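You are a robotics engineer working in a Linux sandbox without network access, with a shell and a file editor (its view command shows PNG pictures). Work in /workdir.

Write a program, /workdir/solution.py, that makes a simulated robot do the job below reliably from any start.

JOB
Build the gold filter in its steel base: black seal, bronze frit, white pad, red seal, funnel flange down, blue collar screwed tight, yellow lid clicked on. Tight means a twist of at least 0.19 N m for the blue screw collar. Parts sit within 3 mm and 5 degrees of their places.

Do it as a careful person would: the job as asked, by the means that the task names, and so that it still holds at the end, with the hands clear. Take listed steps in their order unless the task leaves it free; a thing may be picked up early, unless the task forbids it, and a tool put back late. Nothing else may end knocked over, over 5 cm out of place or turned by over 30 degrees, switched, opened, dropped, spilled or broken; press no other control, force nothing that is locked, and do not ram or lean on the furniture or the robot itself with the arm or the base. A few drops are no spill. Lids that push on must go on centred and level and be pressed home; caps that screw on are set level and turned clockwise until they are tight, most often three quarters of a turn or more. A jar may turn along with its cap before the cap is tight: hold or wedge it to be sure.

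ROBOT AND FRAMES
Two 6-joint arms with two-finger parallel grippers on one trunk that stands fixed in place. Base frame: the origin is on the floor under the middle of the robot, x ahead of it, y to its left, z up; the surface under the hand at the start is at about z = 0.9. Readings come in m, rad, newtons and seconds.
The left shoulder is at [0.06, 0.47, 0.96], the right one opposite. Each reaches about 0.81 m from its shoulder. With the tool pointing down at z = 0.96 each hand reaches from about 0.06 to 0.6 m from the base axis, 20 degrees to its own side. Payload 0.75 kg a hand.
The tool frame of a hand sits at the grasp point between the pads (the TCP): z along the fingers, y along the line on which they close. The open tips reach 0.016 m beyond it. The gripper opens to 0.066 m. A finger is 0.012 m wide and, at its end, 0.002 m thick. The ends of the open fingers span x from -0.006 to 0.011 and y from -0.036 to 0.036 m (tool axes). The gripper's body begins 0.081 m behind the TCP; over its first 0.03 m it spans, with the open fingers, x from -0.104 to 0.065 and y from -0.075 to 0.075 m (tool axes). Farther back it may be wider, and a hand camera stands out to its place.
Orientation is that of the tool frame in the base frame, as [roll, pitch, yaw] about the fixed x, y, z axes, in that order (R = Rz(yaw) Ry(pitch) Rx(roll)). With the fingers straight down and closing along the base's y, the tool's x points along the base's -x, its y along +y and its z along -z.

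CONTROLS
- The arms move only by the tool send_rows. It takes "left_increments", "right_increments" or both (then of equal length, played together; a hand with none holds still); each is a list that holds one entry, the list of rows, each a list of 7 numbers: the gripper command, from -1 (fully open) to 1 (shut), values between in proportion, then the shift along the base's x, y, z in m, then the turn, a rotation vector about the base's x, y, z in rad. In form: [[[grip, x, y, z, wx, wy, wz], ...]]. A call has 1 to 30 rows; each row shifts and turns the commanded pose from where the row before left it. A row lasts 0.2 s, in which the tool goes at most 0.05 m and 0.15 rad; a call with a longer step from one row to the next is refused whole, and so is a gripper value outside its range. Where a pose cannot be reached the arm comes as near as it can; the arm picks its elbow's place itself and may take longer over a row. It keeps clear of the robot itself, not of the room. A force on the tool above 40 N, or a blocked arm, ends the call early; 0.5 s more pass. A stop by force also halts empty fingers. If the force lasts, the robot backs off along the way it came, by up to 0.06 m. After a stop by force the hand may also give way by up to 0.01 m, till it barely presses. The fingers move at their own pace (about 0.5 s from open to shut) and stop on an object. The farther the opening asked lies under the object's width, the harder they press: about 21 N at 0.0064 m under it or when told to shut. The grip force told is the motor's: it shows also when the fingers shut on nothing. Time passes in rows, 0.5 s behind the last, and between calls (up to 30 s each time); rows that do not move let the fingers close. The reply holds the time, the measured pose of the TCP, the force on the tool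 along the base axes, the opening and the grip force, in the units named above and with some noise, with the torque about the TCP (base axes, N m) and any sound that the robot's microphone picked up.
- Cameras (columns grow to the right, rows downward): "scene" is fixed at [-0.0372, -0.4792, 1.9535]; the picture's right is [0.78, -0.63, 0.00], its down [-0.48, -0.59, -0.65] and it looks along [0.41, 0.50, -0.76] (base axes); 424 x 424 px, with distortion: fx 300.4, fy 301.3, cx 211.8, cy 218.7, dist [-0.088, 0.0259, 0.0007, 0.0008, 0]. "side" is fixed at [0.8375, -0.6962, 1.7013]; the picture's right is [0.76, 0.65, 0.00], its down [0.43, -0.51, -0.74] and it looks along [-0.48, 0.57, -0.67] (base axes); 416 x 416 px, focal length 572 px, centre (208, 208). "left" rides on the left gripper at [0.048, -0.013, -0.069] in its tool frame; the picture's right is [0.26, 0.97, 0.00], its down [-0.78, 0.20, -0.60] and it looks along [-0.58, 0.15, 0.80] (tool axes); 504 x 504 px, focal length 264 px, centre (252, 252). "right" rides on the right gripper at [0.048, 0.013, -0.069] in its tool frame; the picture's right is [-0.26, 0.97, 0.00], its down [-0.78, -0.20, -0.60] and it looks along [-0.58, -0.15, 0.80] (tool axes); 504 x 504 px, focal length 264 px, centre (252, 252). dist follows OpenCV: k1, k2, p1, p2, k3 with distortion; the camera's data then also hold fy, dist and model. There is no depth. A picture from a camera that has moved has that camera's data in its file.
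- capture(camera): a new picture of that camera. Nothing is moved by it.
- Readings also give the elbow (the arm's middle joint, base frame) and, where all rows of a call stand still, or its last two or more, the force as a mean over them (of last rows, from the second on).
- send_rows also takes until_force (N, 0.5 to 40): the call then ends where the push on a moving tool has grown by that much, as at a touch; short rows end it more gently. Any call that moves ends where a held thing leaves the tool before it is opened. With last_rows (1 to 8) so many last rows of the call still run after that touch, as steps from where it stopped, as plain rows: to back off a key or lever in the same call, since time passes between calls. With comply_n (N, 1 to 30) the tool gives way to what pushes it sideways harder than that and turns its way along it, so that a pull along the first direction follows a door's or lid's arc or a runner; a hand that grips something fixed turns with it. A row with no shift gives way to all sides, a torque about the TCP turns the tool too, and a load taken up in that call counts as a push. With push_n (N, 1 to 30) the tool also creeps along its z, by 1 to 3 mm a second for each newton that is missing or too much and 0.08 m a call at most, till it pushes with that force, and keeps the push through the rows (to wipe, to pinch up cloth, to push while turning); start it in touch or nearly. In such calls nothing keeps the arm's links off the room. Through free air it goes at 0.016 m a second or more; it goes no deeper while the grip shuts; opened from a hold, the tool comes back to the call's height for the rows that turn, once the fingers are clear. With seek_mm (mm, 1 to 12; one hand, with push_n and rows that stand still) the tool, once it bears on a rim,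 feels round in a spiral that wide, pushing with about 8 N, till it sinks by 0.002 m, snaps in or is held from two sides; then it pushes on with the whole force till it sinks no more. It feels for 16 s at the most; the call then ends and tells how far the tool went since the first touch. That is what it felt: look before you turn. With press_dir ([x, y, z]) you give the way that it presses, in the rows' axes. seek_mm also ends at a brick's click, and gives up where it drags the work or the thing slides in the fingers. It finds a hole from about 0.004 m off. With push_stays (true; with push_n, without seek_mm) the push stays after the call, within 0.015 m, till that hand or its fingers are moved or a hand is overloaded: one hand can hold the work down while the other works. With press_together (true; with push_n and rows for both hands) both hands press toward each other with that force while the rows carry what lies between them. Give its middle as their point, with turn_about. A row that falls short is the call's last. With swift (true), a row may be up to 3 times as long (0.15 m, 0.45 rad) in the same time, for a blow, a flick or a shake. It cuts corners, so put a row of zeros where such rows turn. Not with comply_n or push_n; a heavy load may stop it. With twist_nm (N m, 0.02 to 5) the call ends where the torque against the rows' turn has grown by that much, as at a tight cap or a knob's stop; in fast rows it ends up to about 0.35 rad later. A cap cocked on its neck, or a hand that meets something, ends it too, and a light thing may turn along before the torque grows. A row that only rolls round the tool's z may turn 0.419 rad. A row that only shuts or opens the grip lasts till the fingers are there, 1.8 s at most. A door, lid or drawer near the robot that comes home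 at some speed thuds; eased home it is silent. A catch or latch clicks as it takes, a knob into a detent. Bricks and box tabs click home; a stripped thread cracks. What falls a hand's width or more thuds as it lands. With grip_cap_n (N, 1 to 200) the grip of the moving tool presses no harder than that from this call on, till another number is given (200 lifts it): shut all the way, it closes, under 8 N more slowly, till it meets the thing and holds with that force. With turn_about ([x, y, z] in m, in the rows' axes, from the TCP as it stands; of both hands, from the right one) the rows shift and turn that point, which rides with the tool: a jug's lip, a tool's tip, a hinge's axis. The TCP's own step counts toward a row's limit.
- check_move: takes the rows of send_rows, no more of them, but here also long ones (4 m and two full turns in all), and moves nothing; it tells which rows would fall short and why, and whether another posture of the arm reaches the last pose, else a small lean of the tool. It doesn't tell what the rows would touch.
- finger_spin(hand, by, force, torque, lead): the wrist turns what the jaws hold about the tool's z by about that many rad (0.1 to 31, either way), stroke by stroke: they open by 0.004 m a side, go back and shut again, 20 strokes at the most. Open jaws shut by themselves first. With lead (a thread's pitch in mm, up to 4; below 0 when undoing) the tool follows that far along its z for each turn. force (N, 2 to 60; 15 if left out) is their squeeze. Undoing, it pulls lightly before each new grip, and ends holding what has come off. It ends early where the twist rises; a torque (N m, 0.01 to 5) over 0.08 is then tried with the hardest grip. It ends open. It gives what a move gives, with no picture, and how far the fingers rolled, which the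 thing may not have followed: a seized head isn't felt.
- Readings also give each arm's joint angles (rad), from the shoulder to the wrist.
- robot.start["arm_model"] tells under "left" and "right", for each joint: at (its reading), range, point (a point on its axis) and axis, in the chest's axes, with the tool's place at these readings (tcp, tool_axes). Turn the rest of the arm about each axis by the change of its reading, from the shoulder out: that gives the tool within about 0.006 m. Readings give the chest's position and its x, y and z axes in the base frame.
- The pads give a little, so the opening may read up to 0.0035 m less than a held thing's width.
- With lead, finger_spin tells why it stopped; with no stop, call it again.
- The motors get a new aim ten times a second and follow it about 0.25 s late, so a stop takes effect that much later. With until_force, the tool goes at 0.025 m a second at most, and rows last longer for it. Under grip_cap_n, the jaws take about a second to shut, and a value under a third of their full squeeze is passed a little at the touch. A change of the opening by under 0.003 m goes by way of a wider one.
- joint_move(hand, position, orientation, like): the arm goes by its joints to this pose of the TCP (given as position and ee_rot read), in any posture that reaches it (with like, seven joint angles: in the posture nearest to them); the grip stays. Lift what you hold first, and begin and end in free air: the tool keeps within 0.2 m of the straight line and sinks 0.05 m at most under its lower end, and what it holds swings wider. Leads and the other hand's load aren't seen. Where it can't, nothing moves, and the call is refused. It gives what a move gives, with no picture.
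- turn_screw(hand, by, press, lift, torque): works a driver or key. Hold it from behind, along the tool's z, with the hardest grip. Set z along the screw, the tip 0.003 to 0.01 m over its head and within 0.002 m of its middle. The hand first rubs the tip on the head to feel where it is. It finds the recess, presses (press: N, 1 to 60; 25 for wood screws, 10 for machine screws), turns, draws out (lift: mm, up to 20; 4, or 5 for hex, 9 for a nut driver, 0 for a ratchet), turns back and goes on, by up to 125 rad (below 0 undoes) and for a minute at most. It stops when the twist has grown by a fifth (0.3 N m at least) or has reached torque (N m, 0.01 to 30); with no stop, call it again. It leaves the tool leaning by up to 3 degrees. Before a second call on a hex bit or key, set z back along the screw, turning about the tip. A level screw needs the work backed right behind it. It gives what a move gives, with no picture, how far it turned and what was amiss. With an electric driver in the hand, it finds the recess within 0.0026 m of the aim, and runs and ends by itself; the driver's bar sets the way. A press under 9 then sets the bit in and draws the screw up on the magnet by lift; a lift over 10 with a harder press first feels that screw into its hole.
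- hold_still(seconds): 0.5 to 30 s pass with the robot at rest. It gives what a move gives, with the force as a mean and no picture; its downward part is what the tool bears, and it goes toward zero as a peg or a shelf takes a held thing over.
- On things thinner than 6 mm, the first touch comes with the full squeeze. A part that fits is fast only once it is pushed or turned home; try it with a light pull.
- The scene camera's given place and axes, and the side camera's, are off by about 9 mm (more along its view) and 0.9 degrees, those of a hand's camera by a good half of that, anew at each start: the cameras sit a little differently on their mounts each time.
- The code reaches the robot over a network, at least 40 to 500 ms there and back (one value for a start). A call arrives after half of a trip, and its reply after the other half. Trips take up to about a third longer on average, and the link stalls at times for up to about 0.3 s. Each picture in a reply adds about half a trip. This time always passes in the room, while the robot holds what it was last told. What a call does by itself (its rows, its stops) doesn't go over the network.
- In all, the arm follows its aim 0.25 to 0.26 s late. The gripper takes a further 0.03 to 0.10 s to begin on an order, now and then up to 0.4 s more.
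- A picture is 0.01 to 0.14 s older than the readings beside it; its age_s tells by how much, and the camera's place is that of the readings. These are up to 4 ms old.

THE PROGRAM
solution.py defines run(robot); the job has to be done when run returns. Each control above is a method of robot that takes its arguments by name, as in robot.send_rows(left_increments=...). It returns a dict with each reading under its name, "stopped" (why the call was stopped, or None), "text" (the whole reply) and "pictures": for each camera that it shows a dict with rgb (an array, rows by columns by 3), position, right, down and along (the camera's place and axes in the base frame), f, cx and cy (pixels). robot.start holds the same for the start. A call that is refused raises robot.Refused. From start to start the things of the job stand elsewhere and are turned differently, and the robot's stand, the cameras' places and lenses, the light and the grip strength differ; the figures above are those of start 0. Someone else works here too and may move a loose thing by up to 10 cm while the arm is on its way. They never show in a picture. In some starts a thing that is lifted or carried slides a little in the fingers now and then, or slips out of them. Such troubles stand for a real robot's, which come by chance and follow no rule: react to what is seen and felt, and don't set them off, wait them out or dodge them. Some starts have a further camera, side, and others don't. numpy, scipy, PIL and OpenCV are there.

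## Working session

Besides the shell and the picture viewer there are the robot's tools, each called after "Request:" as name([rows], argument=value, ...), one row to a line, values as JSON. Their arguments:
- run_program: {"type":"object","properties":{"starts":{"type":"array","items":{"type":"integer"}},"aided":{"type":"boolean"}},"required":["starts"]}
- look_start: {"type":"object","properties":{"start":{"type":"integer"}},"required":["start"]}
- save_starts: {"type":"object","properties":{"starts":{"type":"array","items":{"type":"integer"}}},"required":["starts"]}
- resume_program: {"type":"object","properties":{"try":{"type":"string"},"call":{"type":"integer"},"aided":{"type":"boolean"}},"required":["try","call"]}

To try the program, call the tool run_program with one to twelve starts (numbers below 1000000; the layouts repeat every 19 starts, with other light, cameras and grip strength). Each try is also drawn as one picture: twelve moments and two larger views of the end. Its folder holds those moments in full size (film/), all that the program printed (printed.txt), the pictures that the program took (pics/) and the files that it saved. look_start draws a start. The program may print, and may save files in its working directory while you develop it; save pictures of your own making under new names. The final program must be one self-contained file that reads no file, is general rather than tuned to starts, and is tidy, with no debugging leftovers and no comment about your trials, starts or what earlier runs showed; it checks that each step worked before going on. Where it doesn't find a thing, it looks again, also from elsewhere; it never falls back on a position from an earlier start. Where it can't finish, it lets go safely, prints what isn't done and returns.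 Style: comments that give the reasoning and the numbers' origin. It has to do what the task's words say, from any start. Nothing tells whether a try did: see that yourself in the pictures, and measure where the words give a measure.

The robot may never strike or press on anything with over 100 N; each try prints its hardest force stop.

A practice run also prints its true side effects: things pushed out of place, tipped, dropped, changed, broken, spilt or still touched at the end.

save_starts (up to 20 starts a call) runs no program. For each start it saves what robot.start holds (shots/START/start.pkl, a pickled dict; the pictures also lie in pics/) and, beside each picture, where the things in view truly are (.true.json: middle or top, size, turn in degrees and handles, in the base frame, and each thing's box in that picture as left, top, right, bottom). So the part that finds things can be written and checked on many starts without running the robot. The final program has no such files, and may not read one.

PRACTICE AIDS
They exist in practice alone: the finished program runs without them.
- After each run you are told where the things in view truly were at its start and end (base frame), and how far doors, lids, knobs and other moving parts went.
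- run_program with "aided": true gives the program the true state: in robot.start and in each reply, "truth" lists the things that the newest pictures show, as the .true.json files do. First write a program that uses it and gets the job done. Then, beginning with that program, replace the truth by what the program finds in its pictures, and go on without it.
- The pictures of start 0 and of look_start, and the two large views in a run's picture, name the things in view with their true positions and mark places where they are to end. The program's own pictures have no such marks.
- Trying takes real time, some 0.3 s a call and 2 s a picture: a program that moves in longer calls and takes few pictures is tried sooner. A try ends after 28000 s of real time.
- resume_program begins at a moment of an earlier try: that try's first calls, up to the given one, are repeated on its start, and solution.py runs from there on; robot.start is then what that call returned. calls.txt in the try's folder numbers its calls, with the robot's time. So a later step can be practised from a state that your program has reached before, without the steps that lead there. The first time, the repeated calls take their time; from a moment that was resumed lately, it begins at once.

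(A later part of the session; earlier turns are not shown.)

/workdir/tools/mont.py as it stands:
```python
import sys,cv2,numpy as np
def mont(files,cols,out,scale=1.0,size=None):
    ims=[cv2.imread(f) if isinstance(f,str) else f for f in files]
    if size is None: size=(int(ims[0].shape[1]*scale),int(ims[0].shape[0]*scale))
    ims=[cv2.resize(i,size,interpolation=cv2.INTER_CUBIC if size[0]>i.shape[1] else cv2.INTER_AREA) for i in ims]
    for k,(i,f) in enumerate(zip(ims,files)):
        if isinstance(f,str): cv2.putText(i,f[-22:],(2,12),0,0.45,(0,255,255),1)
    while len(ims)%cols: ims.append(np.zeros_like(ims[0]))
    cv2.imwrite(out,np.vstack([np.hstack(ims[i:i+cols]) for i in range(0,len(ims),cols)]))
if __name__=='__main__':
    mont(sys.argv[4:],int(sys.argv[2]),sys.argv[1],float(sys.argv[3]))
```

```bash
cd /workdir; ls -R runs | head -40; cut -c1-260 runs/002_start0/printed.txt; cat runs/002_start0/calls.txt | head
```

```text
runs:
002_start0

runs/002_start0:
calls.txt
film
film.png
log.pkl
pics
printed.txt
solution.py

runs/002_start0/film:
00_0s.png
01_6s.png
02_6s.png
03_11s.png
04_17s.png
05_17s.png
06_22s.png
07_22s.png
08_28s.png
09_35s.png
10_35s.png
11_36s.png

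runs/002_start0/pics:
000_left.json
000_left.png
000_right.json
000_right.png
000_scene.json
000_scene.png
000_side.json
000_side.png
004_right.json
004_right.png
/workdir/runs/002_start0 ['.link', 'solution.py', 'printed.txt', 'pics'] True ['Refused', 'start']
start 0.0 [0.2947, -0.1949, 1.1225] [-3.131, -0.011, -3.138] [-0.6, -0.2, 0.5] [0.03, -0.01, 0.0] 0.0659 0.2 None ['scene', 'right', 'left', 'side']
zero 0.3 0.8 [0.2947, -0.1948, 1.1225] [-3.131, -0.011, -3.138] [-0.7, -1.4, -1.7] [0.03, -0.04, 0.03] 0.0659 0.2 None []
clock: 0.8
left_position: [0.2782, 0.0783, 1.1214]
left_ee_rot: [3.128, -0.007, 3.138]
left_wrist_force: [-1.2, 2.5, -1.9]
left_mean force: [-0.91, 1.39, -0.97]
left_moment: [0.0, -0.01, 0.01]
left_gripper_width: 0.0659
left_grasp_force: 0.1
left_joint angles: [1.063, 0.4, 0.0, 0.801, 0.0, 1.957, 1.058]
left_elbow: [0.144, 0.3199, 1.2129]
right_position: [0.2947, -0.1948, 1.1225]
right_ee_rot: [-3.131, -0.011, -3.138]
right_wrist_force: [-0.7, -1.4, -1.7]
right_mean force: [-0.94, -0.59, -1.13]
right_moment: [0.03, -0.04, 0.03]
right_gripper_width: 0.0659
right_grasp_force: 0.2
right_joint angles: [0.864, 0.04, 0.0, 1.312, 0.002, 1.805, 0.859]
right_elbow: [0.107, -0.4149, 1.257]
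right joints allow a turn about the tool's z of: [2.094, -3.84]
chest position: [-0.0, 0.0, 0.96]
chest axes: [[1.0, 0.0, 0.0], [0.0, 1.0, 0.0], [0.0, 0.0, 1.0]]
dict_keys(['stopped', 'text', 'clock', 'left_position', 'left_ee_rot', 'left_wrist_force', 'left_mean force', 'left_moment', 'left_gripper_width', 'left_grasp_force', 'left_joint angles', 'left_elbow', 'right_position', 'right_ee_rot', 'right_wrist_force', 'ri
[{'name': 'steel filter base', 'centre': [0.48, -0.163, 0.93], 'size': [0.1, 0.122, 0.06], 'yaw': -7.0, 'tilt': 0, 'foot_top_z': [0.9, 0.96]}, {'name': 'black seal', 'centre': [0.383, 0.021, 0.916], 'size': [0.037, 0.037, 0.003], 'yaw': -67.0, 'tilt': 0, 'foot
zero 0.3 1.8 [0.2947, -0.1948, 1.1226] [-3.131, -0.011, -3.138] [-0.9, -1.1, -1.2] [0.03, -0.05, 0.01] 0.0659 0.1 None []
down 0.6 3.3 [0.3738, -0.197, 1.0458] [-3.137, -0.007, -3.14] [0.5, 0.3, 2.0] [-0.07, 0.02, 0.02] 0.0659 0.1 None []
dict_keys(['stopped', 'text', 'taken', 'truth', 'pictures']) taken
zero 0.4 4.6 [0.374, -0.1968, 1.045] [-3.137, -0.007, -3.14] [0.0, 0.2, 1.9] [-0.09, 0.04, -0.01] 0.0659 0.0 None []
ax0 1 0.3 5.5 [0.374, -0.1968, 1.0445] [-3.135, -0.007, -3.138] [-1.1, -1.0, 0.5] [-0.06, 0.0, 0.01] 0.0659 0.0 None []
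ax0 1 0.5 6.5 [0.3745, -0.1968, 1.0432] [-3.133, -0.011, -3.136] [-1.7, -1.6, -0.2] [-0.05, 0.01, -0.04] 0.0659 0.1 None []
ax0 1 0.3 7.4 [0.375, -0.1968, 1.0412] [-3.129, -0.014, -3.136] [-4.4, -2.6, -1.2] [0.05, -0.05, 0.01] 0.0659 0.1 None []
ax0 1 0.3 8.3 [0.3755, -0.1963, 1.0417] [-3.131, -0.012, -3.136] [-4.1, -3.0, -2.2] [0.09, -0.13, -0.01] 0.0659 0.1 None []
ax0 1 0.3 9.2 [0.3765, -0.1961, 1.0413] [-3.131, -0.012, -3.136] [-4.2, -2.9, -3.2] [0.07, -0.07, 0.01] 0.0659 0.1 None []
ax0 -1 0.3 10.2 [0.3766, -0.196, 1.0414] [-3.131, -0.012, -3.136] [-3.3, -2.2, -1.7] [0.04, -0.14, -0.01] 0.0659 0.2 None []
ax0 -1 0.3 11.1 [0.3766, -0.196, 1.0415] [-3.131, -0.012, -3.136] [-1.5, -1.5, -0.6] [-0.03, -0.03, -0.02] 0.0659 0.1 None []
ax0 -1 0.5 12.1 [0.3767, -0.196, 1.0414] [-3.131, -0.012, -3.136] [1.9, 1.1, 1.6] [-0.08, 0.04, 0.02] 0.0659 0.0 None []
ax0 -1 0.3 13.0 [0.3766, -0.1961, 1.0413] [-3.131, -0.012, -3.136] [2.1, 1.7, 1.7] [-0.04, 0.06, 0.0] 0.0659 0.2 None []
ax0 -1 0.3 13.9 [0.3759, -0.1964, 1.0404] [-3.129, -0.016, -3.138] [3.8, 1.9, 2.4] [-0.08, 0.05, 0.04] 0.0659 0.1 None []
ax1 1 0.3 14.8 [0.3756, -0.1962, 1.0404] [-3.129, -0.016, -3.138] [1.3, 2.1, 1.7] [-0.07, 0.0, 0.01] 0.0659 0.0 None []
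ax1 1 0.3 15.8 [0.3751, -0.1957, 1.0403] [-3.129, -0.016, -3.138] [-0.8, -1.1, 0.2] [-0.05, 0.05, 0.02] 0.0659 0.1 None []
ax1 1 0.3 16.7 [0.3745, -0.1949, 1.0404] [-3.129, -0.016, -3.138] [-1.8, -2.1, -0.5] [0.06, -0.02, 0.01] 0.0659 0.0 None []
ax1 1 0.6 17.6 [0.3741, -0.1943, 1.0403] [-3.129, -0.016, -3.138] [-1.1, -0.3, -0.1] [-0.04, 0.04, -0.01] 0.0659 0.1 None []
ax1 1 0.3 18.6 [0.3736, -0.1937, 1.0408] [-3.129, -0.016, -3.138] [-2.1, -1.7, -1.5] [0.0, -0.01, 0.02] 0.0659 0.0 None []
ax1 -1 0.3 19.5 [0.3737, -0.1936, 1.0409] [-3.129, -0.014, -3.138] [-0.8, -1.9, -1.0] [0.02, -0.02, 0.03] 0.0659 0.0 None []
ax1 -1 0.3 20.4 [0.3737, -0.1935, 1.0409] [-3.129, -0.014, -3.138] [1.0, -0.2, 0.8] [-0.04, 0.02, 0.01] 0.0659 0.1 None []
ax1 -1 0.3 21.3 [0.3737, -0.1935, 1.0409] [-3.129, -0.014, -3.138] [0.4, 1.1, -0.7] [-0.04, 0.0, 0.0] 0.0659 0.1 None []
ax1 -1 0.3 22.3 [0.3737, -0.1935, 1.0408] [-3.129, -0.014, -3.138] [1.6, 2.1, 1.6] [-0.06, 0.02, 0.01] 0.0659 0.2 None []
ax1 -1 0.6 23.2 [0.3741, -0.1945, 1.0403] [-3.129, -0.016, -3.138] [4.0, 3.0, 2.3] [-0.08, 0.07, -0.01] 0.0659 0.1 None []
ax2 1 0.3 24.1 [0.374, -0.1946, 1.0402] [-3.129, -0.016, -3.138] [2.0, 2.9, 1.4] [0.0, -0.05, -0.03] 0.0659 0.0 None []
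ax2 1 0.3 25.1 [0.3737, -0.1949, 1.0403] [-3.128, -0.017, -3.138] [0.4, -0.6, -1.7] [0.07, -0.06, 0.0] 0.0659 0.1 None []
ax2 1 0.3 26.0 [0.3735, -0.1953, 1.0403] [-3.126, -0.019, -3.139] [-0.5, 0.1, -2.2] [0.08, -0.07, 0.0] 0.0659 0.1 None []
ax2 1 0.3 26.9 [0.3731, -0.1955, 1.0409] [-3.124, -0.021, -3.139] [-1.6, -0.6, -3.3] [0.08, -0.11, 0.0] 0.0659 0.0 None []
ax2 1 0.3 27.8 [0.373, -0.1957, 1.0413] [-3.124, -0.021, -3.139] [-1.9, -1.5, -2.9] [0.1, -0.09, -0.03] 0.0659 0.1 None []
ax2 -1 0.5 28.8 [0.3733, -0.1957, 1.0418] [-3.124, -0.021, -3.139] [0.0, -0.3, -1.3] [0.01, -0.04, -0.04] 0.0659 0.0 None []
ax2 -1 0.3 29.7 [0.3736, -0.1954, 1.0419] [-3.126, -0.019, -3.139] [2.1, 1.6, 1.5] [-0.02, 0.1, -0.03] 0.0659 0.1 None []
ax2 -1 0.5 30.6 [0.3738, -0.195, 1.0417] [-3.128, -0.017, -3.138] [1.8, 0.9, 0.6] [-0.07, 0.08, 0.0] 0.0659 0.1 None []
ax2 -1 0.3 31.6 [0.3742, -0.1948, 1.0413] [-3.129, -0.016, -3.138] [3.1, 2.5, 1.5] [-0.07, 0.09, -0.01] 0.0659 0.1 None []
ax2 -1 0.3 32.5 [0.3743, -0.1947, 1.0412] [-3.129, -0.016, -3.138] [2.1, 2.0, 1.7] [-0.07, 0.07, -0.03] 0.0659 0.2 None []
hold 35.2 [0.3741, -0.195, 1.041] [-3.129, -0.016, -3.138] [1.3, 1.9, 2.2] [-0.07, 0.04, 0.0] 0.0659 0.1 None []
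{'stopped': None, 'text': 'right hand would fall short: row 1 (row 1: the arm is stretched; short by 0.381 m and 0.0 rad; no clear posture reaches the last pose from here)', 'right hand would fall short': 'row 1 (row 1: the arm is stretched; short by 0.381 m a
1 0.8 s send_rows
2 1.8 s send_rows
3 3.3 s send_rows
4 3.5 s capture
5 4.6 s send_rows
6 5.5 s send_rows
7 6.5 s send_rows
8 7.4 s send_rows
9 8.3 s send_rows
10 9.2 s send_rows
```

```bash
cd /workdir; mkdir -p dev; cat > dev/lib0.py <<'E'
import numpy as np, pickle, time
from scipy.spatial.transform import Rotation as Rot
np.set_printoptions(precision=4,suppress=True,linewidth=200)
def rot(v): return Rot.from_rotvec(v).as_matrix()
def rvec(R): return Rot.from_matrix(R).as_rotvec()
def rpy(a): return Rot.from_euler('xyz',a).as_matrix()
J6=[0,1,3,4,5,6]
class Kin:
    def __init__(s,start,side):
        m=start['arm_model'][side]
        s.at=np.array(m['at'])[J6]; s.axis=np.array(m['axis'])[J6]; s.axis/=np.linalg.norm(s.axis,axis=1)[:,None]
        c=np.array([0,0,0.96])
        s.point=np.array(m['point'])[J6]+c; s.tcp=np.array(m['tcp'])+c
        s.R0=Rot.from_matrix(np.array(m['tool_axes']).T).as_matrix(); s.range=np.array(m['range'])[J6]
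        s.shoulder=s.point[1]
    def fk(s,q,jac=False):
        R=np.eye(3); t=np.zeros(3); A=[];P=[]
        for a,p,d in zip(s.axis,s.point,q-s.at):
            A.append(R@a);P.append(R@p+t)
            Rj=rot(a*d); t=t+R@(p-Rj@p); R=R@Rj
        p=R@s.tcp+t; R=R@s.R0
        if not jac: return p,R
        A=np.array(A);P=np.array(P)
        return p,R,np.vstack([np.cross(A,p-P).T,A.T])
    def ik(s,p,R,q):
        q=np.array(q,float)
        for i in range(60):
            pp,RR,J=s.fk(q,True)
            e=np.r_[p-pp,rvec(R@RR.T)]
            if np.abs(e).max()<1e-7: break
            d=np.linalg.solve(J.T@J+1e-7*np.eye(6),J.T@e); q+=d*min(1,0.3/np.abs(d).max())
        return q,np.abs(e).max()
def toolR(az,tilt=0.0,spin=0.0):
    "az: heading of the tool's -x; tilt outwards; spin about tool z"
    return rot([0,0,az])@rot([0,-tilt,0])@np.diag([-1.,1,-1])@rot([0,0,spin])
class Arm:
    def __init__(s,robot,side,log):
        s.robot=robot;s.side=side;s.log=log;s.kin=Kin(robot.start if 'arm_model' in robot.start else pickle.load(open('/workdir/shots/0/start.pkl','rb')),side)
        s.take(robot.start); s.cp=s.p.copy(); s.cR=s.R.copy(); s.grip=-1.
    def take(s,r):
        s.r=r; s.p=np.array(r[s.side+'_position']); s.R=rpy(r[s.side+'_ee_rot']); s.q=np.array(r[s.side+'_joint angles'])[J6]
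        s.w=r[s.side+'_gripper_width']; s.F=np.array(r[s.side+'_wrist_force']); s.M=np.array(r[s.side+'_moment'])
    def rows(s,rows,**k):
        rows=np.array(rows,float)
        r=s.robot.send_rows(**{s.side+'_increments':[rows.tolist()]},**k)
        for w in rows: s.cp=s.cp+w[1:4]; s.cR=rot(w[4:])@s.cR
        s.take(r)
        s.log.append(dict(kind='move',side=s.side,cp=s.cp.copy(),cR=s.cR.copy(),rows=rows,r=r,k=k))
        if r['stopped']: print('STOP',r['stopped'])
        return r
    def go(s,p,R=None,grip=None,v=0.03,w=0.12,pad=0,**k):
        if R is None: R=s.cR
        if grip is not None: s.grip=grip
        d=np.array(p)-s.cp; a=rvec(R@s.cR.T)
        n=int(max(1,np.ceil(np.linalg.norm(d)/v),np.ceil(np.linalg.norm(a)/w)))
        rows=[[s.grip,*(d/n),*(a/n)]]*n+[[s.grip,0,0,0,0,0,0]]*pad
        for i in range(0,len(rows),30): r=s.rows(rows[i:i+30],**k)
        return r
    def az(s,p): d=np.array(p)-s.kin.shoulder; return np.arctan2(d[1],d[0])
    def pic(s,tag='',cam=None):
        c=s.robot.capture(camera=cam or s.side)
        s.log.append(dict(kind='pic',side=s.side,tag=tag,pic=c['pictures'][cam or s.side],r=s.r,truth=c.get('truth'),cp=s.cp.copy(),cR=s.cR.copy()))
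        return c
    def show(s,tag=''):
        print(tag,s.r['clock'],s.p,'err',(s.p-s.cp)*1000,np.degrees(rvec(s.R@s.cR.T)).round(1),'F',s.F,'M',s.M,'w',s.w,s.r[s.side+'_grasp_force'],s.r['stopped'],s.r.get('sound',''))
def truth(r):
    return {t['name']:t for t in r['truth']}
E
cat > solution.py <<'E'
import sys; sys.path.insert(0,'/workdir/dev')
from lib0 import *
def run(robot):
    log=[]
    R=Arm(robot,'right',log); L=Arm(robot,'left',log)
    T=truth(robot.start)
    try:
        L.go([0.25,0.33,1.15],toolR(L.az([0.25,0.33,1.15]))); L.show()
        def look(name,dz,tilt,back=0.0,spin=0,daz=0):
            c=np.array(T[name]['centre']); top=T[name]['foot_top_z'][1]
            az=R.az(c)+daz; p=np.array([c[0]-back*np.cos(az),c[1]-back*np.sin(az),top+dz])
            Rt=toolR(az,np.radians(tilt),spin)
            q,e=R.kin.ik(p,Rt,R.q)
            if e>1e-4: print('no reach',name,dz,tilt); return
            R.go(p,Rt,pad=2); R.show(name); print('   dq',R.q-q); R.pic(name)
        b='steel filter base'
        look(b,0.12,20); look(b,0.07,10); look(b,0.035,0); look(b,0.035,20); look(b,0.03,40); look(b,0.035,55,back=0.0); look(b,0.10,30)
        look(b,0.05,10,daz=0.8);look(b,0.05,10,daz=-0.8)
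        look(b,0.10,20)
        f='clear filter funnel'
        look(f,0.10,0); look(f,0.04,0); look(f,0.035,25); look(f,0.03,35,back=0.03); look(f,0.035,55,back=0.03); look(f,0.1,0)
        f='blue screw collar'
        look(f,0.12,0); look(f,0.04,0); look(f,0.04,25); look(f,0.14,0)
        f='yellow funnel lid'
        look(f,0.14,0); look(f,0.04,0); look(f,0.04,25); look(f,0.04,40);look(f,0.14,20)
        f='black seal'
        look(f,0.12,30); look(f,0.04,25); look(f,0.04,45); look(f,0.12,30)
        for g in (-0.5,0,0.5,1): R.go(R.cp,grip=g,pad=3); R.show('grip'); R.pic('grip')
    finally:
        pickle.dump(log,open('log.pkl','wb'))
E
```

```text
(no output)
```

Request:
run_program(starts=[0], aided=true)

```text
start 0: the program ran to its end; ended at 80 s after 67 calls; force stops 0; side effects: none; picture: runs/003_start0/film.png
truly, at the start (base frame, m): steel filter base middle [0.48, -0.163, 0.93], turned -7.0 degrees; black seal middle [0.383, 0.021, 0.916], turned -67.0 degrees; bronze frit middle [0.449, 0.05, 0.917], turned -67.0 degrees; white filter pad middle [0.354, 0.087, 0.916], turned -67.0 degrees; red seal middle [0.421, 0.116, 0.916], turned -67.0 degrees; clear filter funnel middle [0.442, -0.316, 0.93], turned 70.0 degrees; blue screw collar middle [0.274, -0.292, 0.91], turned 30.0 degrees; yellow funnel lid middle [0.334, -0.125, 0.906], turned 96.0 degrees; disc rest middle [0.402, 0.069, 0.907], turned -67.0 degrees; hood light switch middle [0.459, 0.25, 1.3], turned to 14.0 degrees (shut -14.0, open 14.0); waste bottle cap middle [0.665, 0.015, 1.064], turned -90.0 degrees; memory module middle [0.612, -0.345, 0.905], turned -85.0 degrees; waste bottle middle [0.665, 0.015, 0.986], turned -90.0 degrees; wash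 bottle middle [0.676, 0.125, 1.005], turned -30.0 degrees; short stir bar middle [0.674, -0.135, 0.908], turned -82.0 degrees; intake tray middle [0.645, -0.35, 0.916], turned -86.0 degrees
truly, at the end (base frame, m): steel filter base middle [0.48, -0.163, 0.93], turned -7.0 degrees; black seal middle [0.383, 0.021, 0.916], turned -67.0 degrees; bronze frit middle [0.449, 0.05, 0.917], turned -67.0 degrees; white filter pad middle [0.354, 0.087, 0.916], turned -67.0 degrees; red seal middle [0.421, 0.116, 0.916], turned -67.0 degrees; clear filter funnel middle [0.442, -0.316, 0.93], turned 70.0 degrees; blue screw collar middle [0.274, -0.292, 0.91], turned 30.0 degrees; yellow funnel lid middle [0.334, -0.125, 0.906], turned 96.0 degrees; disc rest middle [0.402, 0.069, 0.907], turned -67.0 degrees; hood light switch middle [0.459, 0.25, 1.3], turned to 14.0 degrees (shut -14.0, open 14.0); waste bottle cap middle [0.665, 0.015, 1.064], turned -90.0 degrees; waste bottle middle [0.665, 0.015, 0.986], turned -90.0 degrees; wash bottle middle [0.676, 0.125, 1.005], turned -30.0 degrees; short stir bar middle [0.674, -0.135, 0.908], turned -82.0 degrees; glass dish middle [0.685, -0.135, 0.907], turned -90.0 degrees; long stir bar middle [0.696, -0.135, 0.908], turned -102.0 degrees
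truly, parts that move: hood light switch turns from -14 (shut) to 14 (open) degrees: 14 at the start, 14 to 14 on the way, 14 at the end
8]
blue screw collar 50.7 [ 0.2708 -0.2944  1.0607] err [-3.2 -2.4  0.7] [ 0.5  0.7 -0.1] F [-2.8 -2.4 -1.8] M [ 0.14 -0.12  0.01] w 0.0659 0.1 None 
   dq [-0.0102 -0.0096  0.007   0.0139  0.0063 -0.0095]
yellow funnel lid 53.4 [ 0.3323 -0.1267  1.0509] err [-1.7 -1.7 -1.1] [ 0.1  0.9 -0.3] F [-2.9 -4.  -2.6] M [ 0.12 -0.07  0.  ] w 0.0659 0.0 None 
   dq [-0.0059 -0.0015  0.0071  0.0139  0.004   0.0006]
yellow funnel lid 55.6 [ 0.3332 -0.1253  0.9554] err [-0.8 -0.3  3.4] [ 0.5  0.6 -0.1] F [0.4 0.3 2.1] M [-0.07  0.08 -0.02] w 0.0659 0.1 None 
   dq [-0.0059 -0.0061 -0.0025  0.0139  0.0082 -0.0064]
yellow funnel lid 57.9 [ 0.3327 -0.1267  0.9465] err [-1.3 -1.7 -5.5] [-0.5  1.3  0.7] F [2.4 3.8 0. ] M [-0.1   0.05  0.  ] w 0.0659 0.1 None 
   dq [-0.0099  0.0106  0.0003  0.0301  0.0121 -0.0345]
yellow funnel lid 59.9 [ 0.3331 -0.126   0.9476] err [-0.9 -1.  -4.4] [-0.4  1.2  0.7] F [ 2.8  3.5 -0.5] M [-0.12  0.02  0.04] w 0.0659 0.1 None 
   dq [-0.0099  0.0095 -0.0008  0.0685  0.012  -0.0749]
yellow funnel lid 62.2 [ 0.3327 -0.1271  1.0505] err [-1.3 -2.1 -1.5] [0.3 1.  0.7] F [-3.4 -2.9 -1.6] M [ 0.09 -0.06 -0.02] w 0.0659 0.0 None 
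   dq [-0.0119 -0.0025  0.0079  0.024   0.0033 -0.0255]
black seal 64.9 [0.3817 0.0161 1.0325] err [-1.3 -4.9 -5.5] [-0.4  1.   0.3] F [-4.1 -6.5 -1.4] M [-0.08  0.1  -0.02] w 0.0659 0.1 None 
   dq [-0.0082 -0.0094  0.0263  0.017  -0.0007 -0.0134]
black seal 66.9 [0.3821 0.0185 0.9595] err [-0.9 -2.5  1.5] [0.3 0.6 0.2] F [0.7 1.7 1.6] M [-0.13  0.02  0.03] w 0.0659 0.1 None 
   dq [-0.0062 -0.0113  0.014   0.017  -0.0038 -0.0154]
black seal 69.0 [0.3819 0.0194 0.9431] err [ -1.1  -1.6 -14.9] [-1.3  1.5  0.6] F [ 3.3  5.8 -0.7] M [-0.09  0.03  0.06] w 0.0659 0.1 None 
   dq [-0.0062  0.0222  0.0006  0.0513  0.0111 -0.0537]
black seal 71.1 [0.3832 0.0182 1.0333] err [ 0.2 -2.8 -4.7] [-0.2  0.8  0.5] F [-2.4 -4.7 -1.7] M [ 0.09 -0.04 -0.03] w 0.0659 0.0 None 
   dq [-0.0082 -0.0004  0.0143  0.017  -0.0007 -0.0184]
grip 73.1 [0.383  0.0183 1.033 ] err [ 0.  -2.7 -5. ] [-0.4  0.9  0.5] F [-1.  -1.6 -0.2] M [-0.1   0.12  0.  ] w 0.05 0.0 None 
grip 75.2 [0.3833 0.0183 1.033 ] err [ 0.3 -2.7 -5. ] [-0.4  0.8  0.5] F [-2.2 -1.4 -0.2] M [-0.07  0.07  0.02] w 0.0329 0.0 None 
grip 77.3 [0.3831 0.0189 1.0332] err [ 0.1 -2.1 -4.8] [-0.3  0.9  0.5] F [-1.4 -1.6 -0.5] M [-0.1   0.01 -0.02] w 0.017 0.1 None 
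grip 79.4 [0.3834 0.0189 1.0332] err [ 0.4 -2.1 -4.8] [-0.3  0.8  0.5] F [-0.1 -1.7  0.3] M [-0.08  0.08  0.03] w 0.0 16.5 None
```

```bash
cd /workdir; cat runs/003_start0/printed.txt | head -44; ls runs/003_start0/pics/*right.png | wc -l; F=(runs/003_start0/pics/*right.png); python3 tools/mont.py view/a.png 4 1 ${F[@]:1:16}; python3 tools/mont.py view/b.png 4 1 ${F[@]:17:16}
```

```text
 2.5 [0.2528 0.3286 1.1546] err [ 2.8 -1.4  4.6] [-0.9  0.5  0.2] F [ 3.3 -1.1  2.3] M [-0.04 -0.1   0.01] w 0.0659 0.1 None 
steel filter base 5.0 [ 0.4779 -0.1634  1.0757] err [-2.1 -0.4 -4.3] [-0.1  1.1  0.5] F [-4.3 -3.3 -0.8] M [-0.13  0.06  0.02] w 0.0659 0.0 None 
   dq [-0.0034  0.0034  0.0047  0.012   0.0086 -0.0114]
steel filter base 6.8 [ 0.4782 -0.1641  1.027 ] err [-1.8 -1.1 -3. ] [0.2 0.5 0.3] F [-5.2 -4.4 -2.4] M [ 0.06 -0.11  0.01] w 0.0659 0.1 None 
   dq [-0.0044 -0.0044  0.016   0.01   -0.0074 -0.0094]
steel filter base 8.7 [ 0.4784 -0.163   0.9923] err [-1.6 -0.  -2.7] [0.2 0.9 0.2] F [-6.1 -4.8 -2.7] M [ 0.08 -0.11  0.01] w 0.0659 0.1 None 
   dq [-0.0034  0.0012  0.0055  0.0119  0.0029 -0.0064]
steel filter base 10.8 [ 0.4797 -0.1625  0.9836] err [ -0.3   0.5 -11.4] [-0.4  1.7  0.3] F [6.4 5.1 0.6] M [-0.08  0.1   0.02] w 0.0659 0.1 None 
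   dq [-0.0044  0.0231 -0.0032  0.017   0.0078 -0.0134]
steel filter base 12.8 [ 0.4787 -0.1627  0.9795] err [ -1.3   0.3 -10.5] [-0.3  1.5  0.6] F [ 4.1  3.7 -1. ] M [-0.12  0.05  0.01] w 0.0659 0.1 None 
   dq [-0.0065  0.0183  0.0017  0.0382  0.0067 -0.0376]
steel filter base 14.9 [ 0.4777 -0.1618  0.985 ] err [ -2.3   1.2 -10. ] [-0.3  1.3  1.2] F [ 3.9  2.5 -0.9] M [-0.04  0.12 -0.01] w 0.0659 0.0 None 
   dq [-0.0045  0.0151  0.0053  0.2096  0.0032 -0.216 ]
steel filter base 17.1 [ 0.4777 -0.166   1.0558] err [-2.3 -3.  -4.2] [0.  0.9 0.2] F [-3.4 -3.6 -1.5] M [ 0.   -0.14  0.03] w 0.0659 0.1 None 
   dq [-0.0065 -0.0052  0.0165  0.0141 -0.     -0.0115]
steel filter base 20.3 [ 0.478  -0.1643  1.0083] err [-2.  -1.3 -1.7] [ 0.1  1.4 -0.2] F [-6.3 -3.4 -2.3] M [ 0.08 -0.08 -0.01] w 0.0659 0.1 None 
   dq [-0.0075  0.0072 -0.0056  0.0164  0.0195  0.0005]
steel filter base 24.5 [ 0.4794 -0.1656  1.0081] err [-0.6 -2.6 -1.9] [0.1 0.3 0.2] F [-5.  -4.4 -1.9] M [ 0.1  -0.05  0.02] w 0.0659 0.0 None 
   dq [-0.0063 -0.0081  0.0199  0.0065 -0.0097 -0.0082]
steel filter base 27.4 [ 0.4808 -0.1622  1.0485] err [  0.8   0.8 -11.5] [-0.3  1.6  0.3] F [6.7 4.2 2.6] M [-0.12  0.09 -0.02] w 0.0659 0.1 None 
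   dq [-0.0044  0.0215  0.0007  0.014   0.0034 -0.0084]
clear filter funnel 30.1 [ 0.444  -0.3136  1.0556] err [ 2.   2.4 -4.4] [ 0.6  0.9 -0. ] F [5.1 2.2 1.1] M [ 0.1  -0.1  -0.03] w 0.0659 0.1 None 
   dq [-0.0035  0.0148 -0.0077  0.0159  0.0005 -0.0014]
clear filter funnel 32.1 [ 0.4409 -0.3152  0.9984] err [-1.1  0.8 -1.6] [0.6 0.6 0. ] F [3.5 1.6 1.6] M [-0.02  0.11 -0.03] w 0.0659 0.0 None 
   dq [-0.0045  0.0019  0.0023  0.0159  0.0023 -0.0084]
clear filter funnel 34.4 [ 0.4414 -0.3159  0.9902] err [-0.6  0.1 -4.8] [0.4 1.1 0.3] F [5.5 1.5 1. ] M [-0.04  0.06  0.01] w 0.0659 0.1 None 
   dq [-0.0085  0.0113  0.0004  0.0241  0.0053 -0.0235]
clear filter funnel 36.3 [ 0.4143 -0.328   0.9871] err [ 0.1241 -0.783  -2.9   ] [0.3 1.  0.3] F [3.6 1.4 0.7] M [-0.03  0.15  0.01] w 0.0659 0.1 None 
   dq [-0.0136  0.0087 -0.0031  0.0373  0.0098 -0.0397]
clear filter funnel 38.3 [ 0.4134 -0.3256  0.9927] err [-0.7759  1.617  -2.3   ] [0.4 1.  0.7] F [4.5 1.7 0.9] M [0.02 0.12 0.  ] w 0.0659 0.1 None 
   dq [-0.0086  0.0059 -0.0055  0.2871  0.0171 -0.2876]
clear filter funnel 41.4 [ 0.4407 -0.3178  1.0587] err [-1.3 -1.8 -1.3] [0.6 0.7 0. ] F [-4.6 -2.2 -2. ] M [-0.01 -0.13  0.01] w 0.0659 0.1 None 
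   dq [-0.0095 -0.0022  0.0073  0.0139  0.0025 -0.0094]
blue screw collar 44.1 [ 0.2738 -0.2934  1.0406] err [-0.2 -1.4  0.6] [ 0.3  0.9 -0.1] F [4.  2.3 2.1] M [-0.02  0.09  0.04] w 0.0659 0.1 None 
   dq [-0.0132  0.003  -0.0036  0.0139  0.0103 -0.0115]
blue screw collar 46.2 [ 0.2722 -0.294   0.9658] err [-1.8 -2.   5.8] [ 0.8  0.2 -0.2] F [ 0.7 -0.1  1.4] M [-0.07  0.07 -0.03] w 0.0659 0.2 None 
   dq [-0.0122 -0.0199 -0.0004  0.0139  0.0149 -0.0115]
blue screw collar 48.4 [ 0.2735 -0.2939  0.961 ] err [-0.5 -1.9  1. ] [0.2 0.8 0.1] F [2.4 1.9 0.7] M [0.   0.14 0.01] w 0.0659 0.2 None 
   dq [-0.0173 -0.0023 -0.0049  0.0262  0.0171 -0.0298]
blue screw collar 50.7 [ 0.2708 -0.2944  1.0607] err [-3.2 -2.4  0.7] [ 0.5  0.7 -0.1] F [-2.8 -2.4 -1.8] M [ 0.14 -0.12  0.01] w 0.0659 0.1 None 
   dq [-0.0102 -0.0096  0.007   0.0139  0.0063 -0.0095]
yellow funnel lid 53.4 [ 0.3323 -0.1267  1.0509] err [-1.7 -1.7 -1.1] [ 0.1  0.9 -0.3] F [-2.9 -4.  -2.6] M [ 0.12 -0.07  0.  ] w 0.0659 0.0 None 
   dq [-0.0059 -0.0015  0.0071  0.0139  0.004   0.0006]
yellow funnel lid 55.6 [ 0.3332 -0.1253  0.9554] err [-0.8 -0.3  3.4] [ 0.5  0.6 -0.1] F [0.4 0.3 2.1] M [-0.07  0.08 -0.02] w 0.0659 0.1 None 
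34
```

View /workdir/view/a.png

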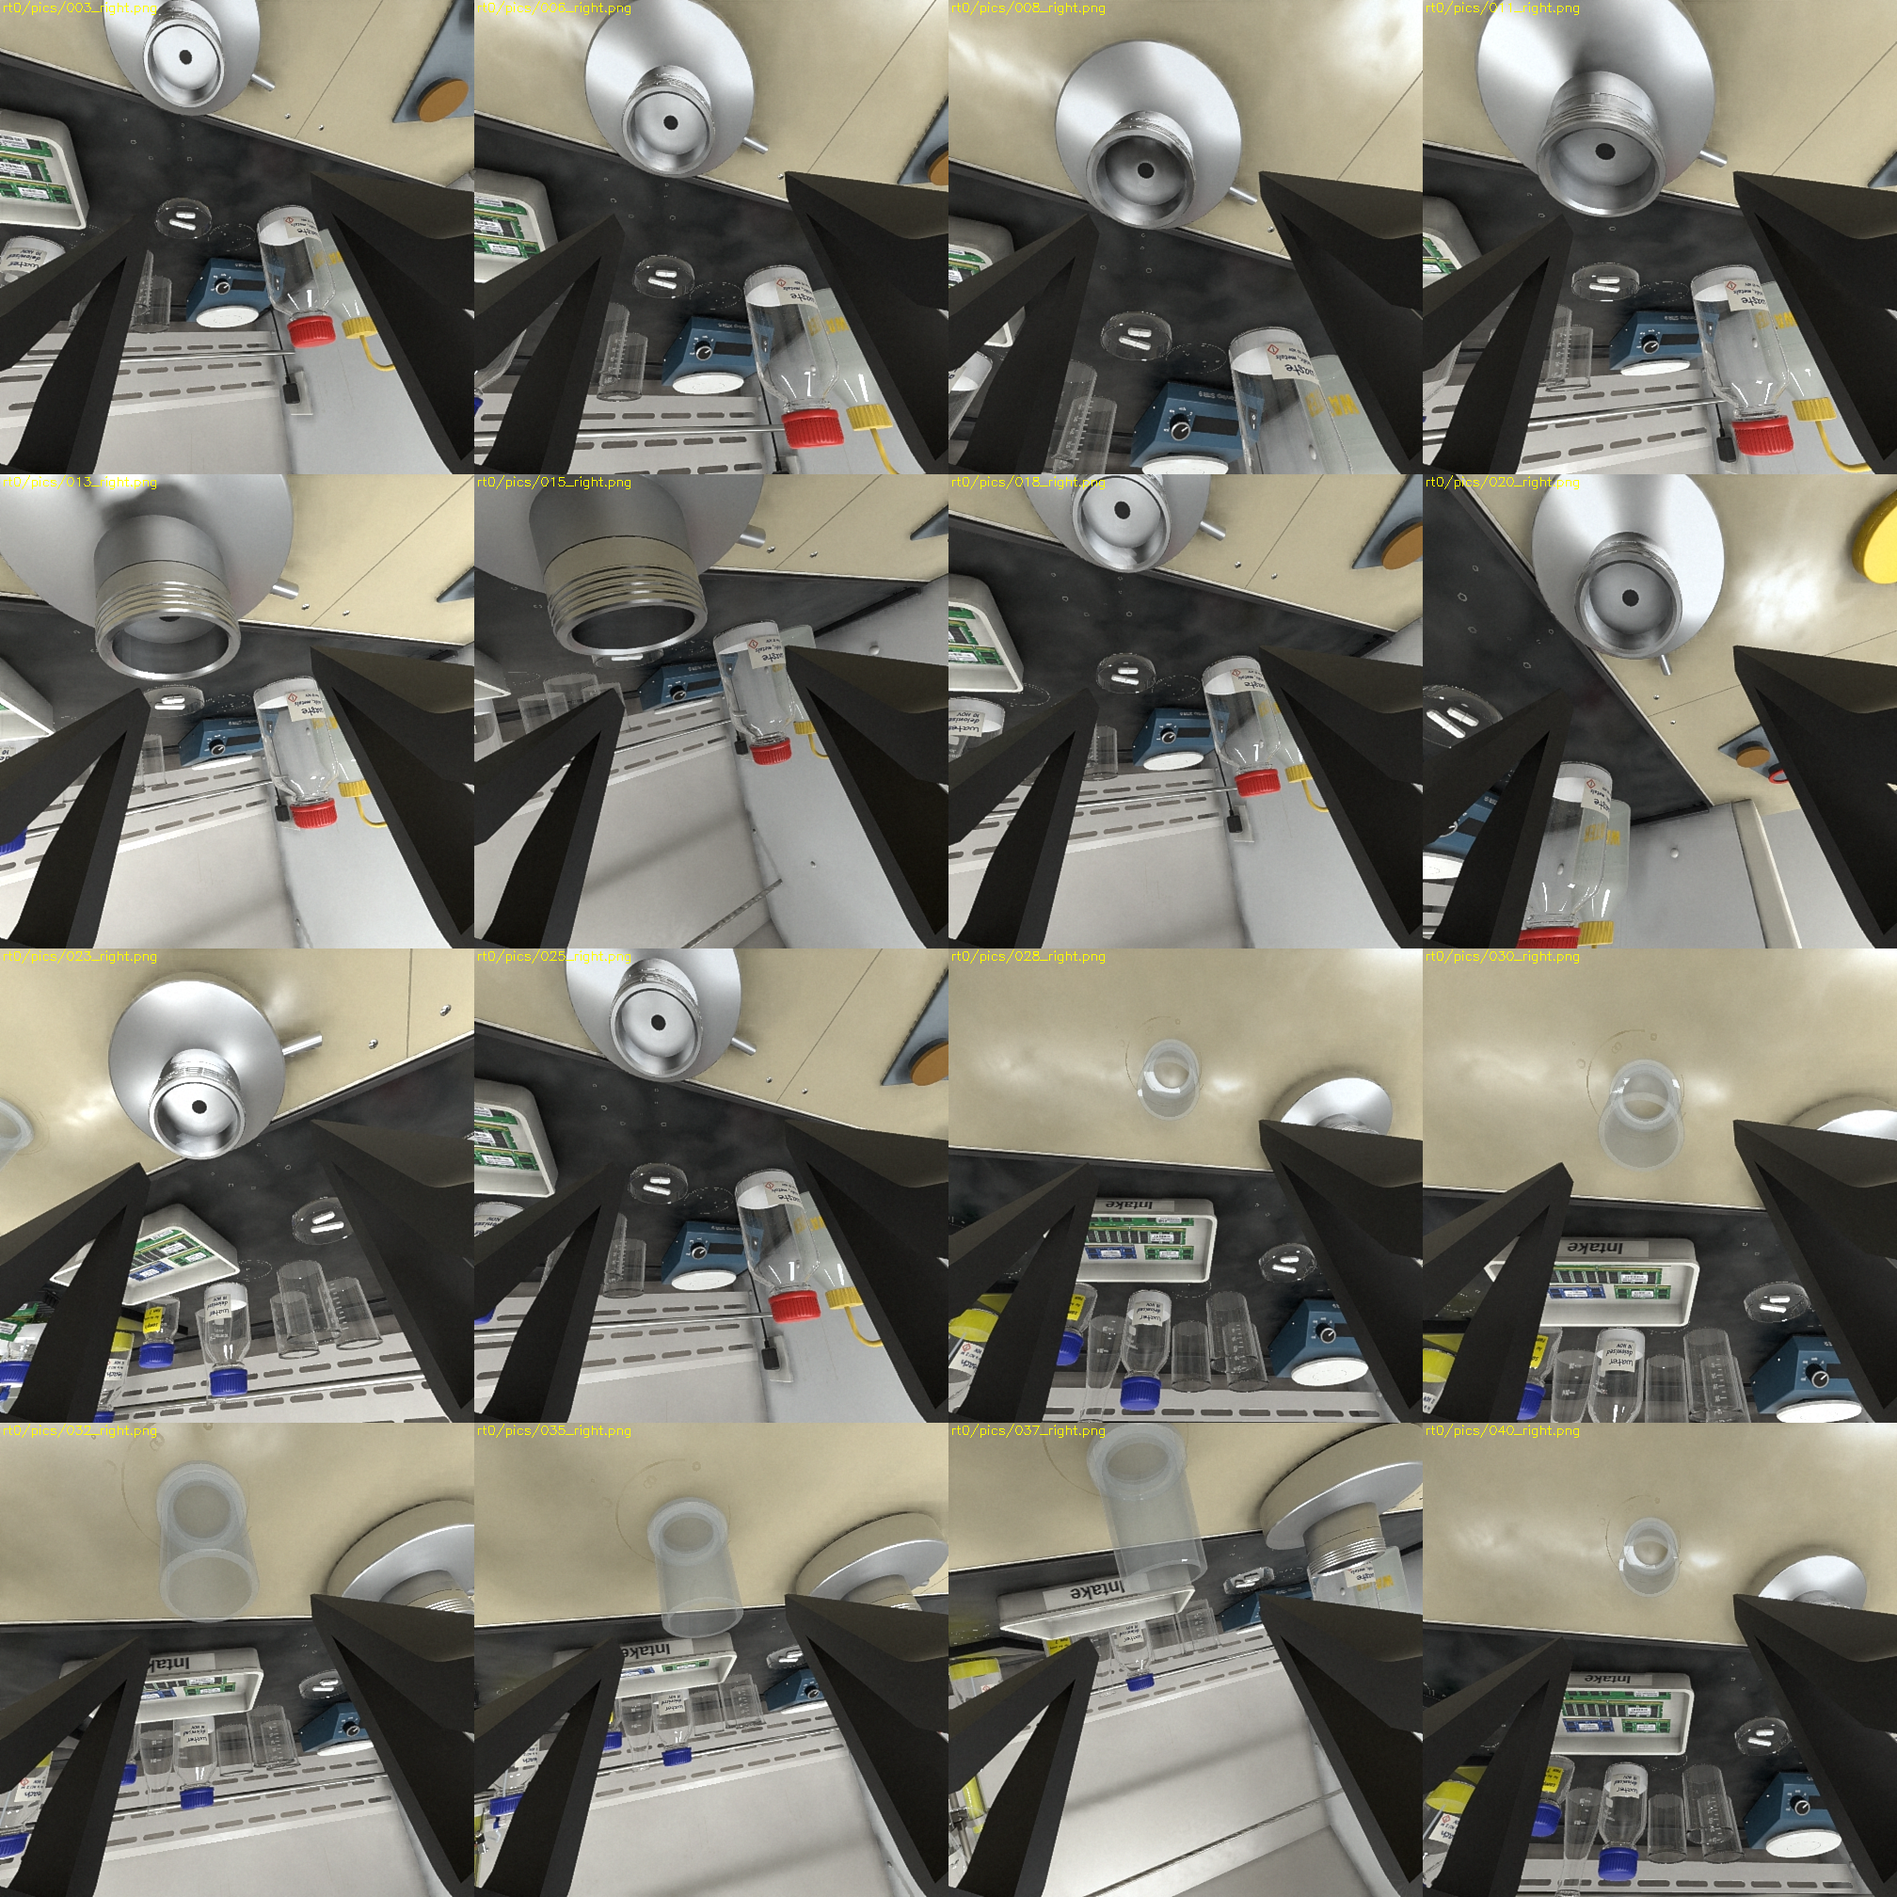

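View /workdir/view/b.png

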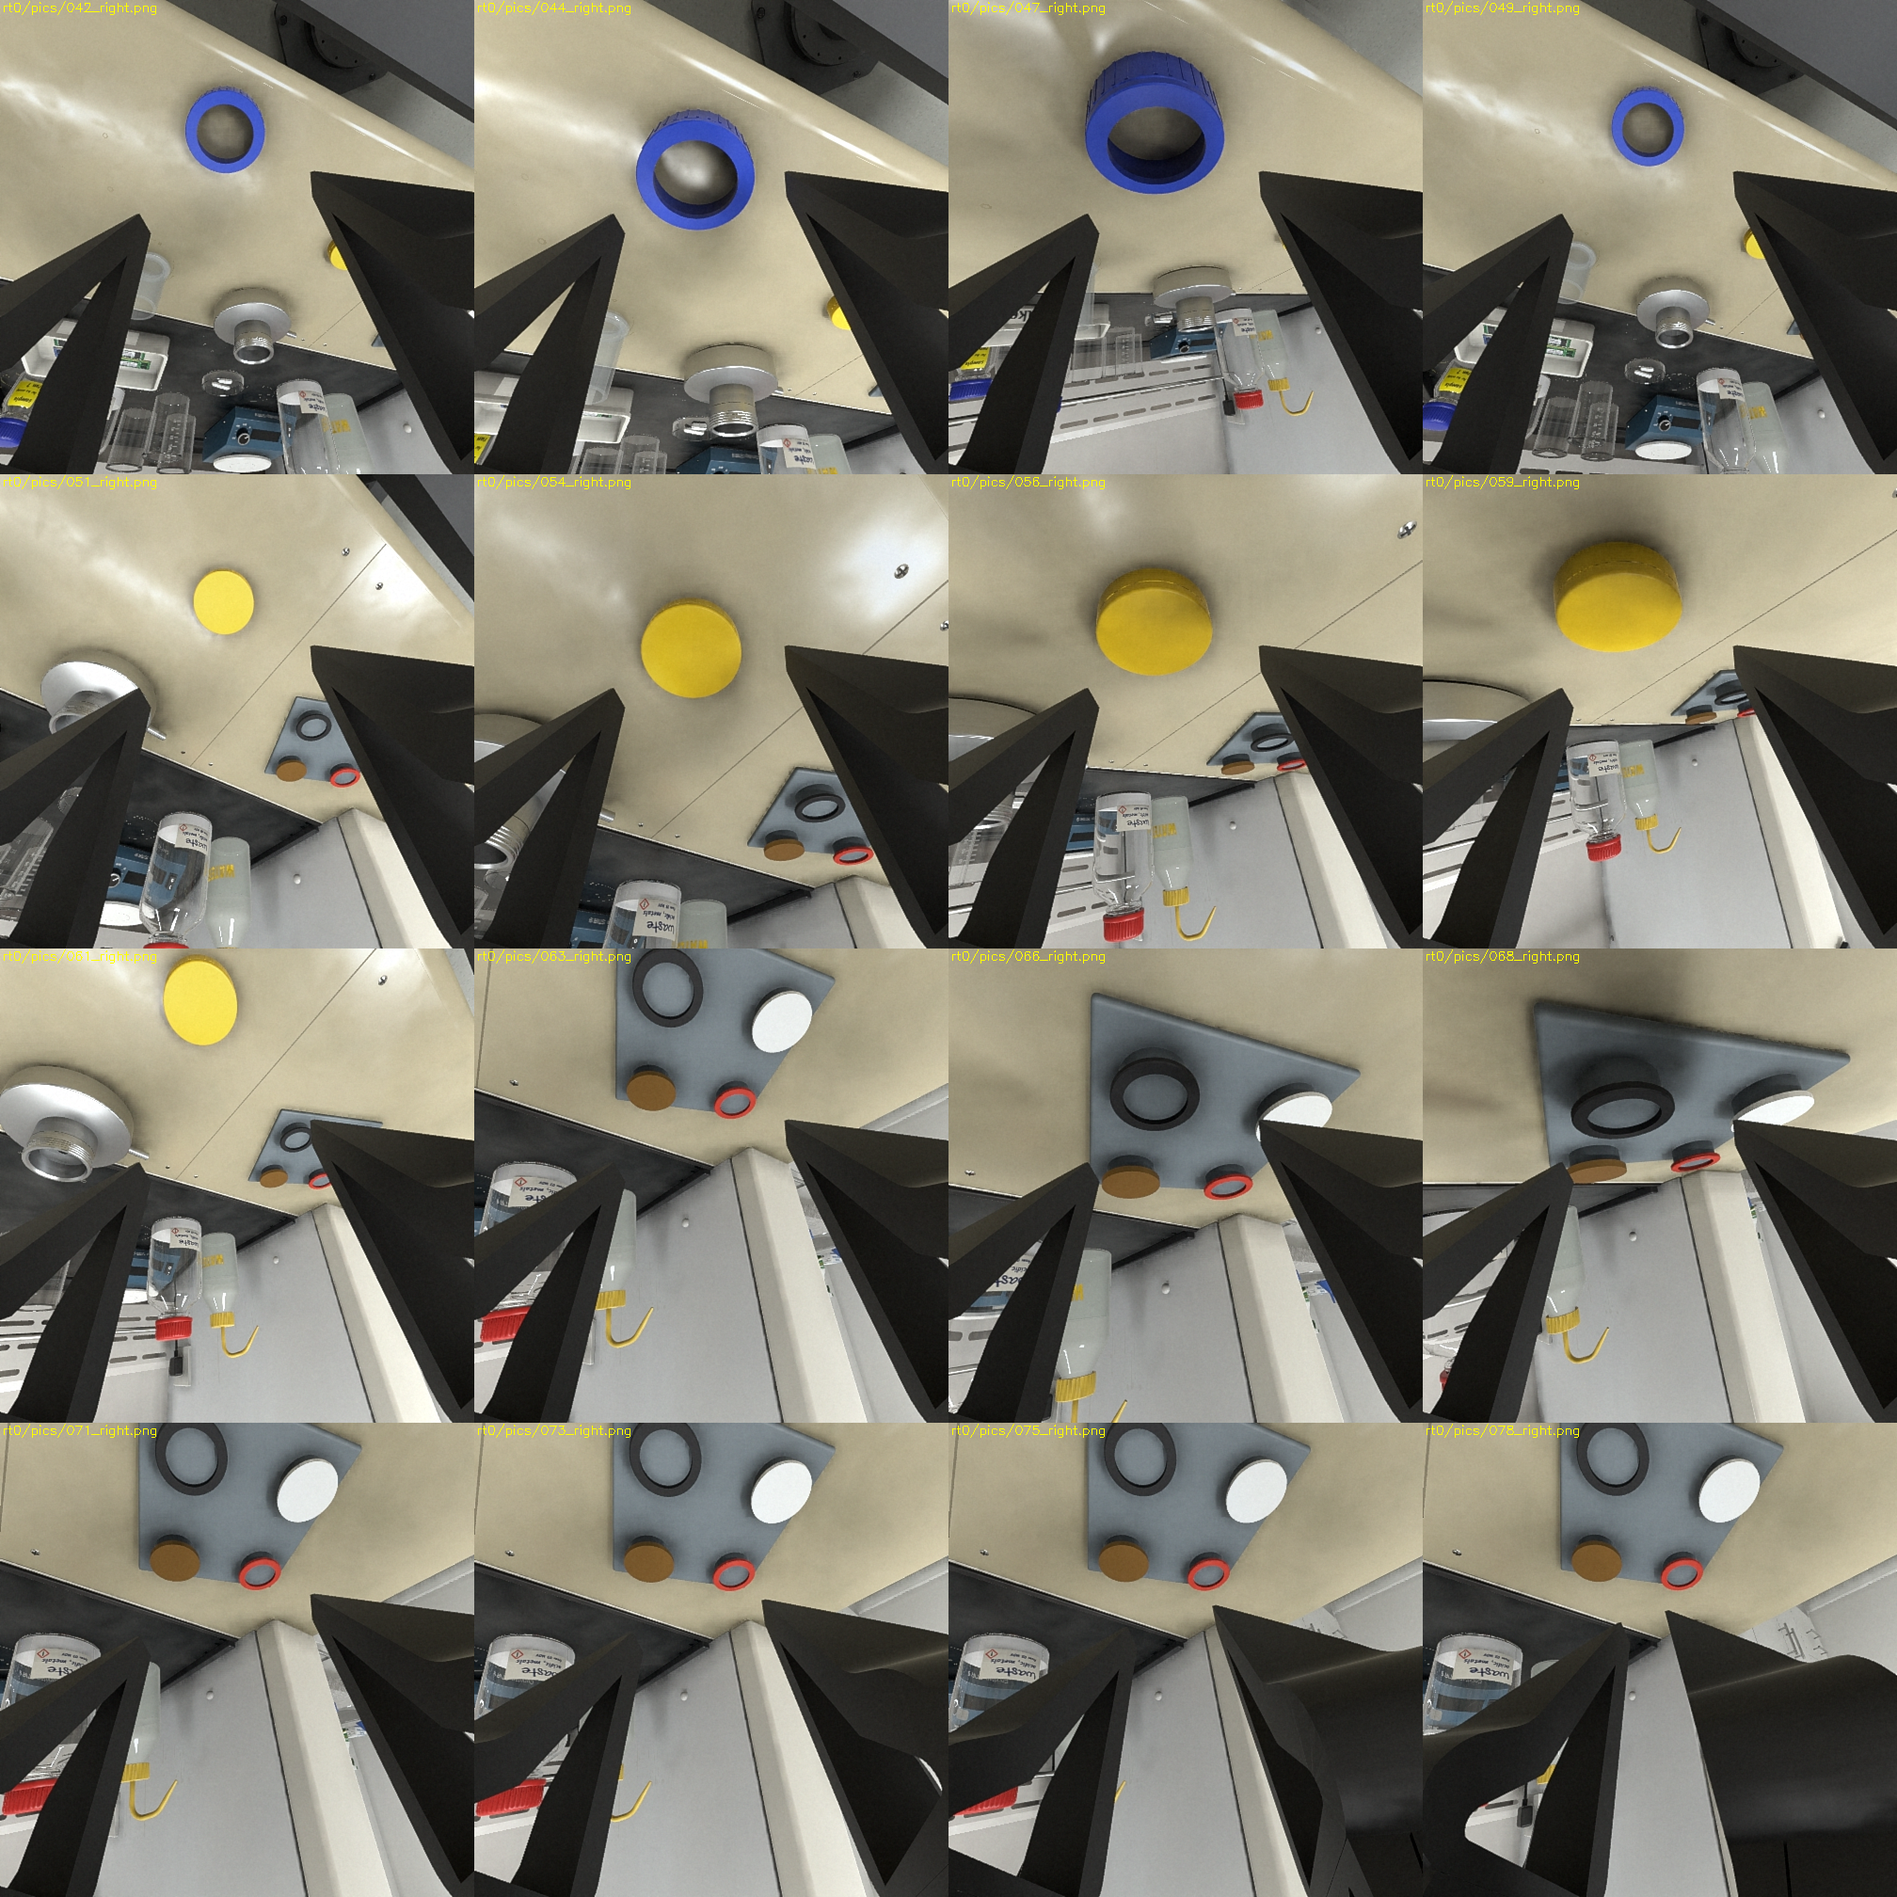

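```bash
cd /workdir; ls . dev tools runs; python3 - <<'E'
import cv2,sys,numpy as np
sys.path.insert(0,'tools')
from mont import mont
d='runs/003_start0/pics/'
def crop(n,cx,cy,w): 
    im=cv2.imread(d+f'{n:03d}_right.png'); return cv2.getRectSubPix(im,(w,w),(cx,cy))[::-1,::-1].copy()
ims=[crop(8,210,160,230),crop(11,195,130,260),crop(13,180,120,240),crop(32,222,130,200),crop(37,215,90,200),crop(68,215,160,200)]
mont(ims,3,'view/a.png',size=(620,620))
E
```

```text
.:
dev
pics
runs
shots
solution.py
start0
tools
view

dev:
__pycache__
lib0.py

runs:
002_start0
003_start0

tools:
mont.py
table.py
```

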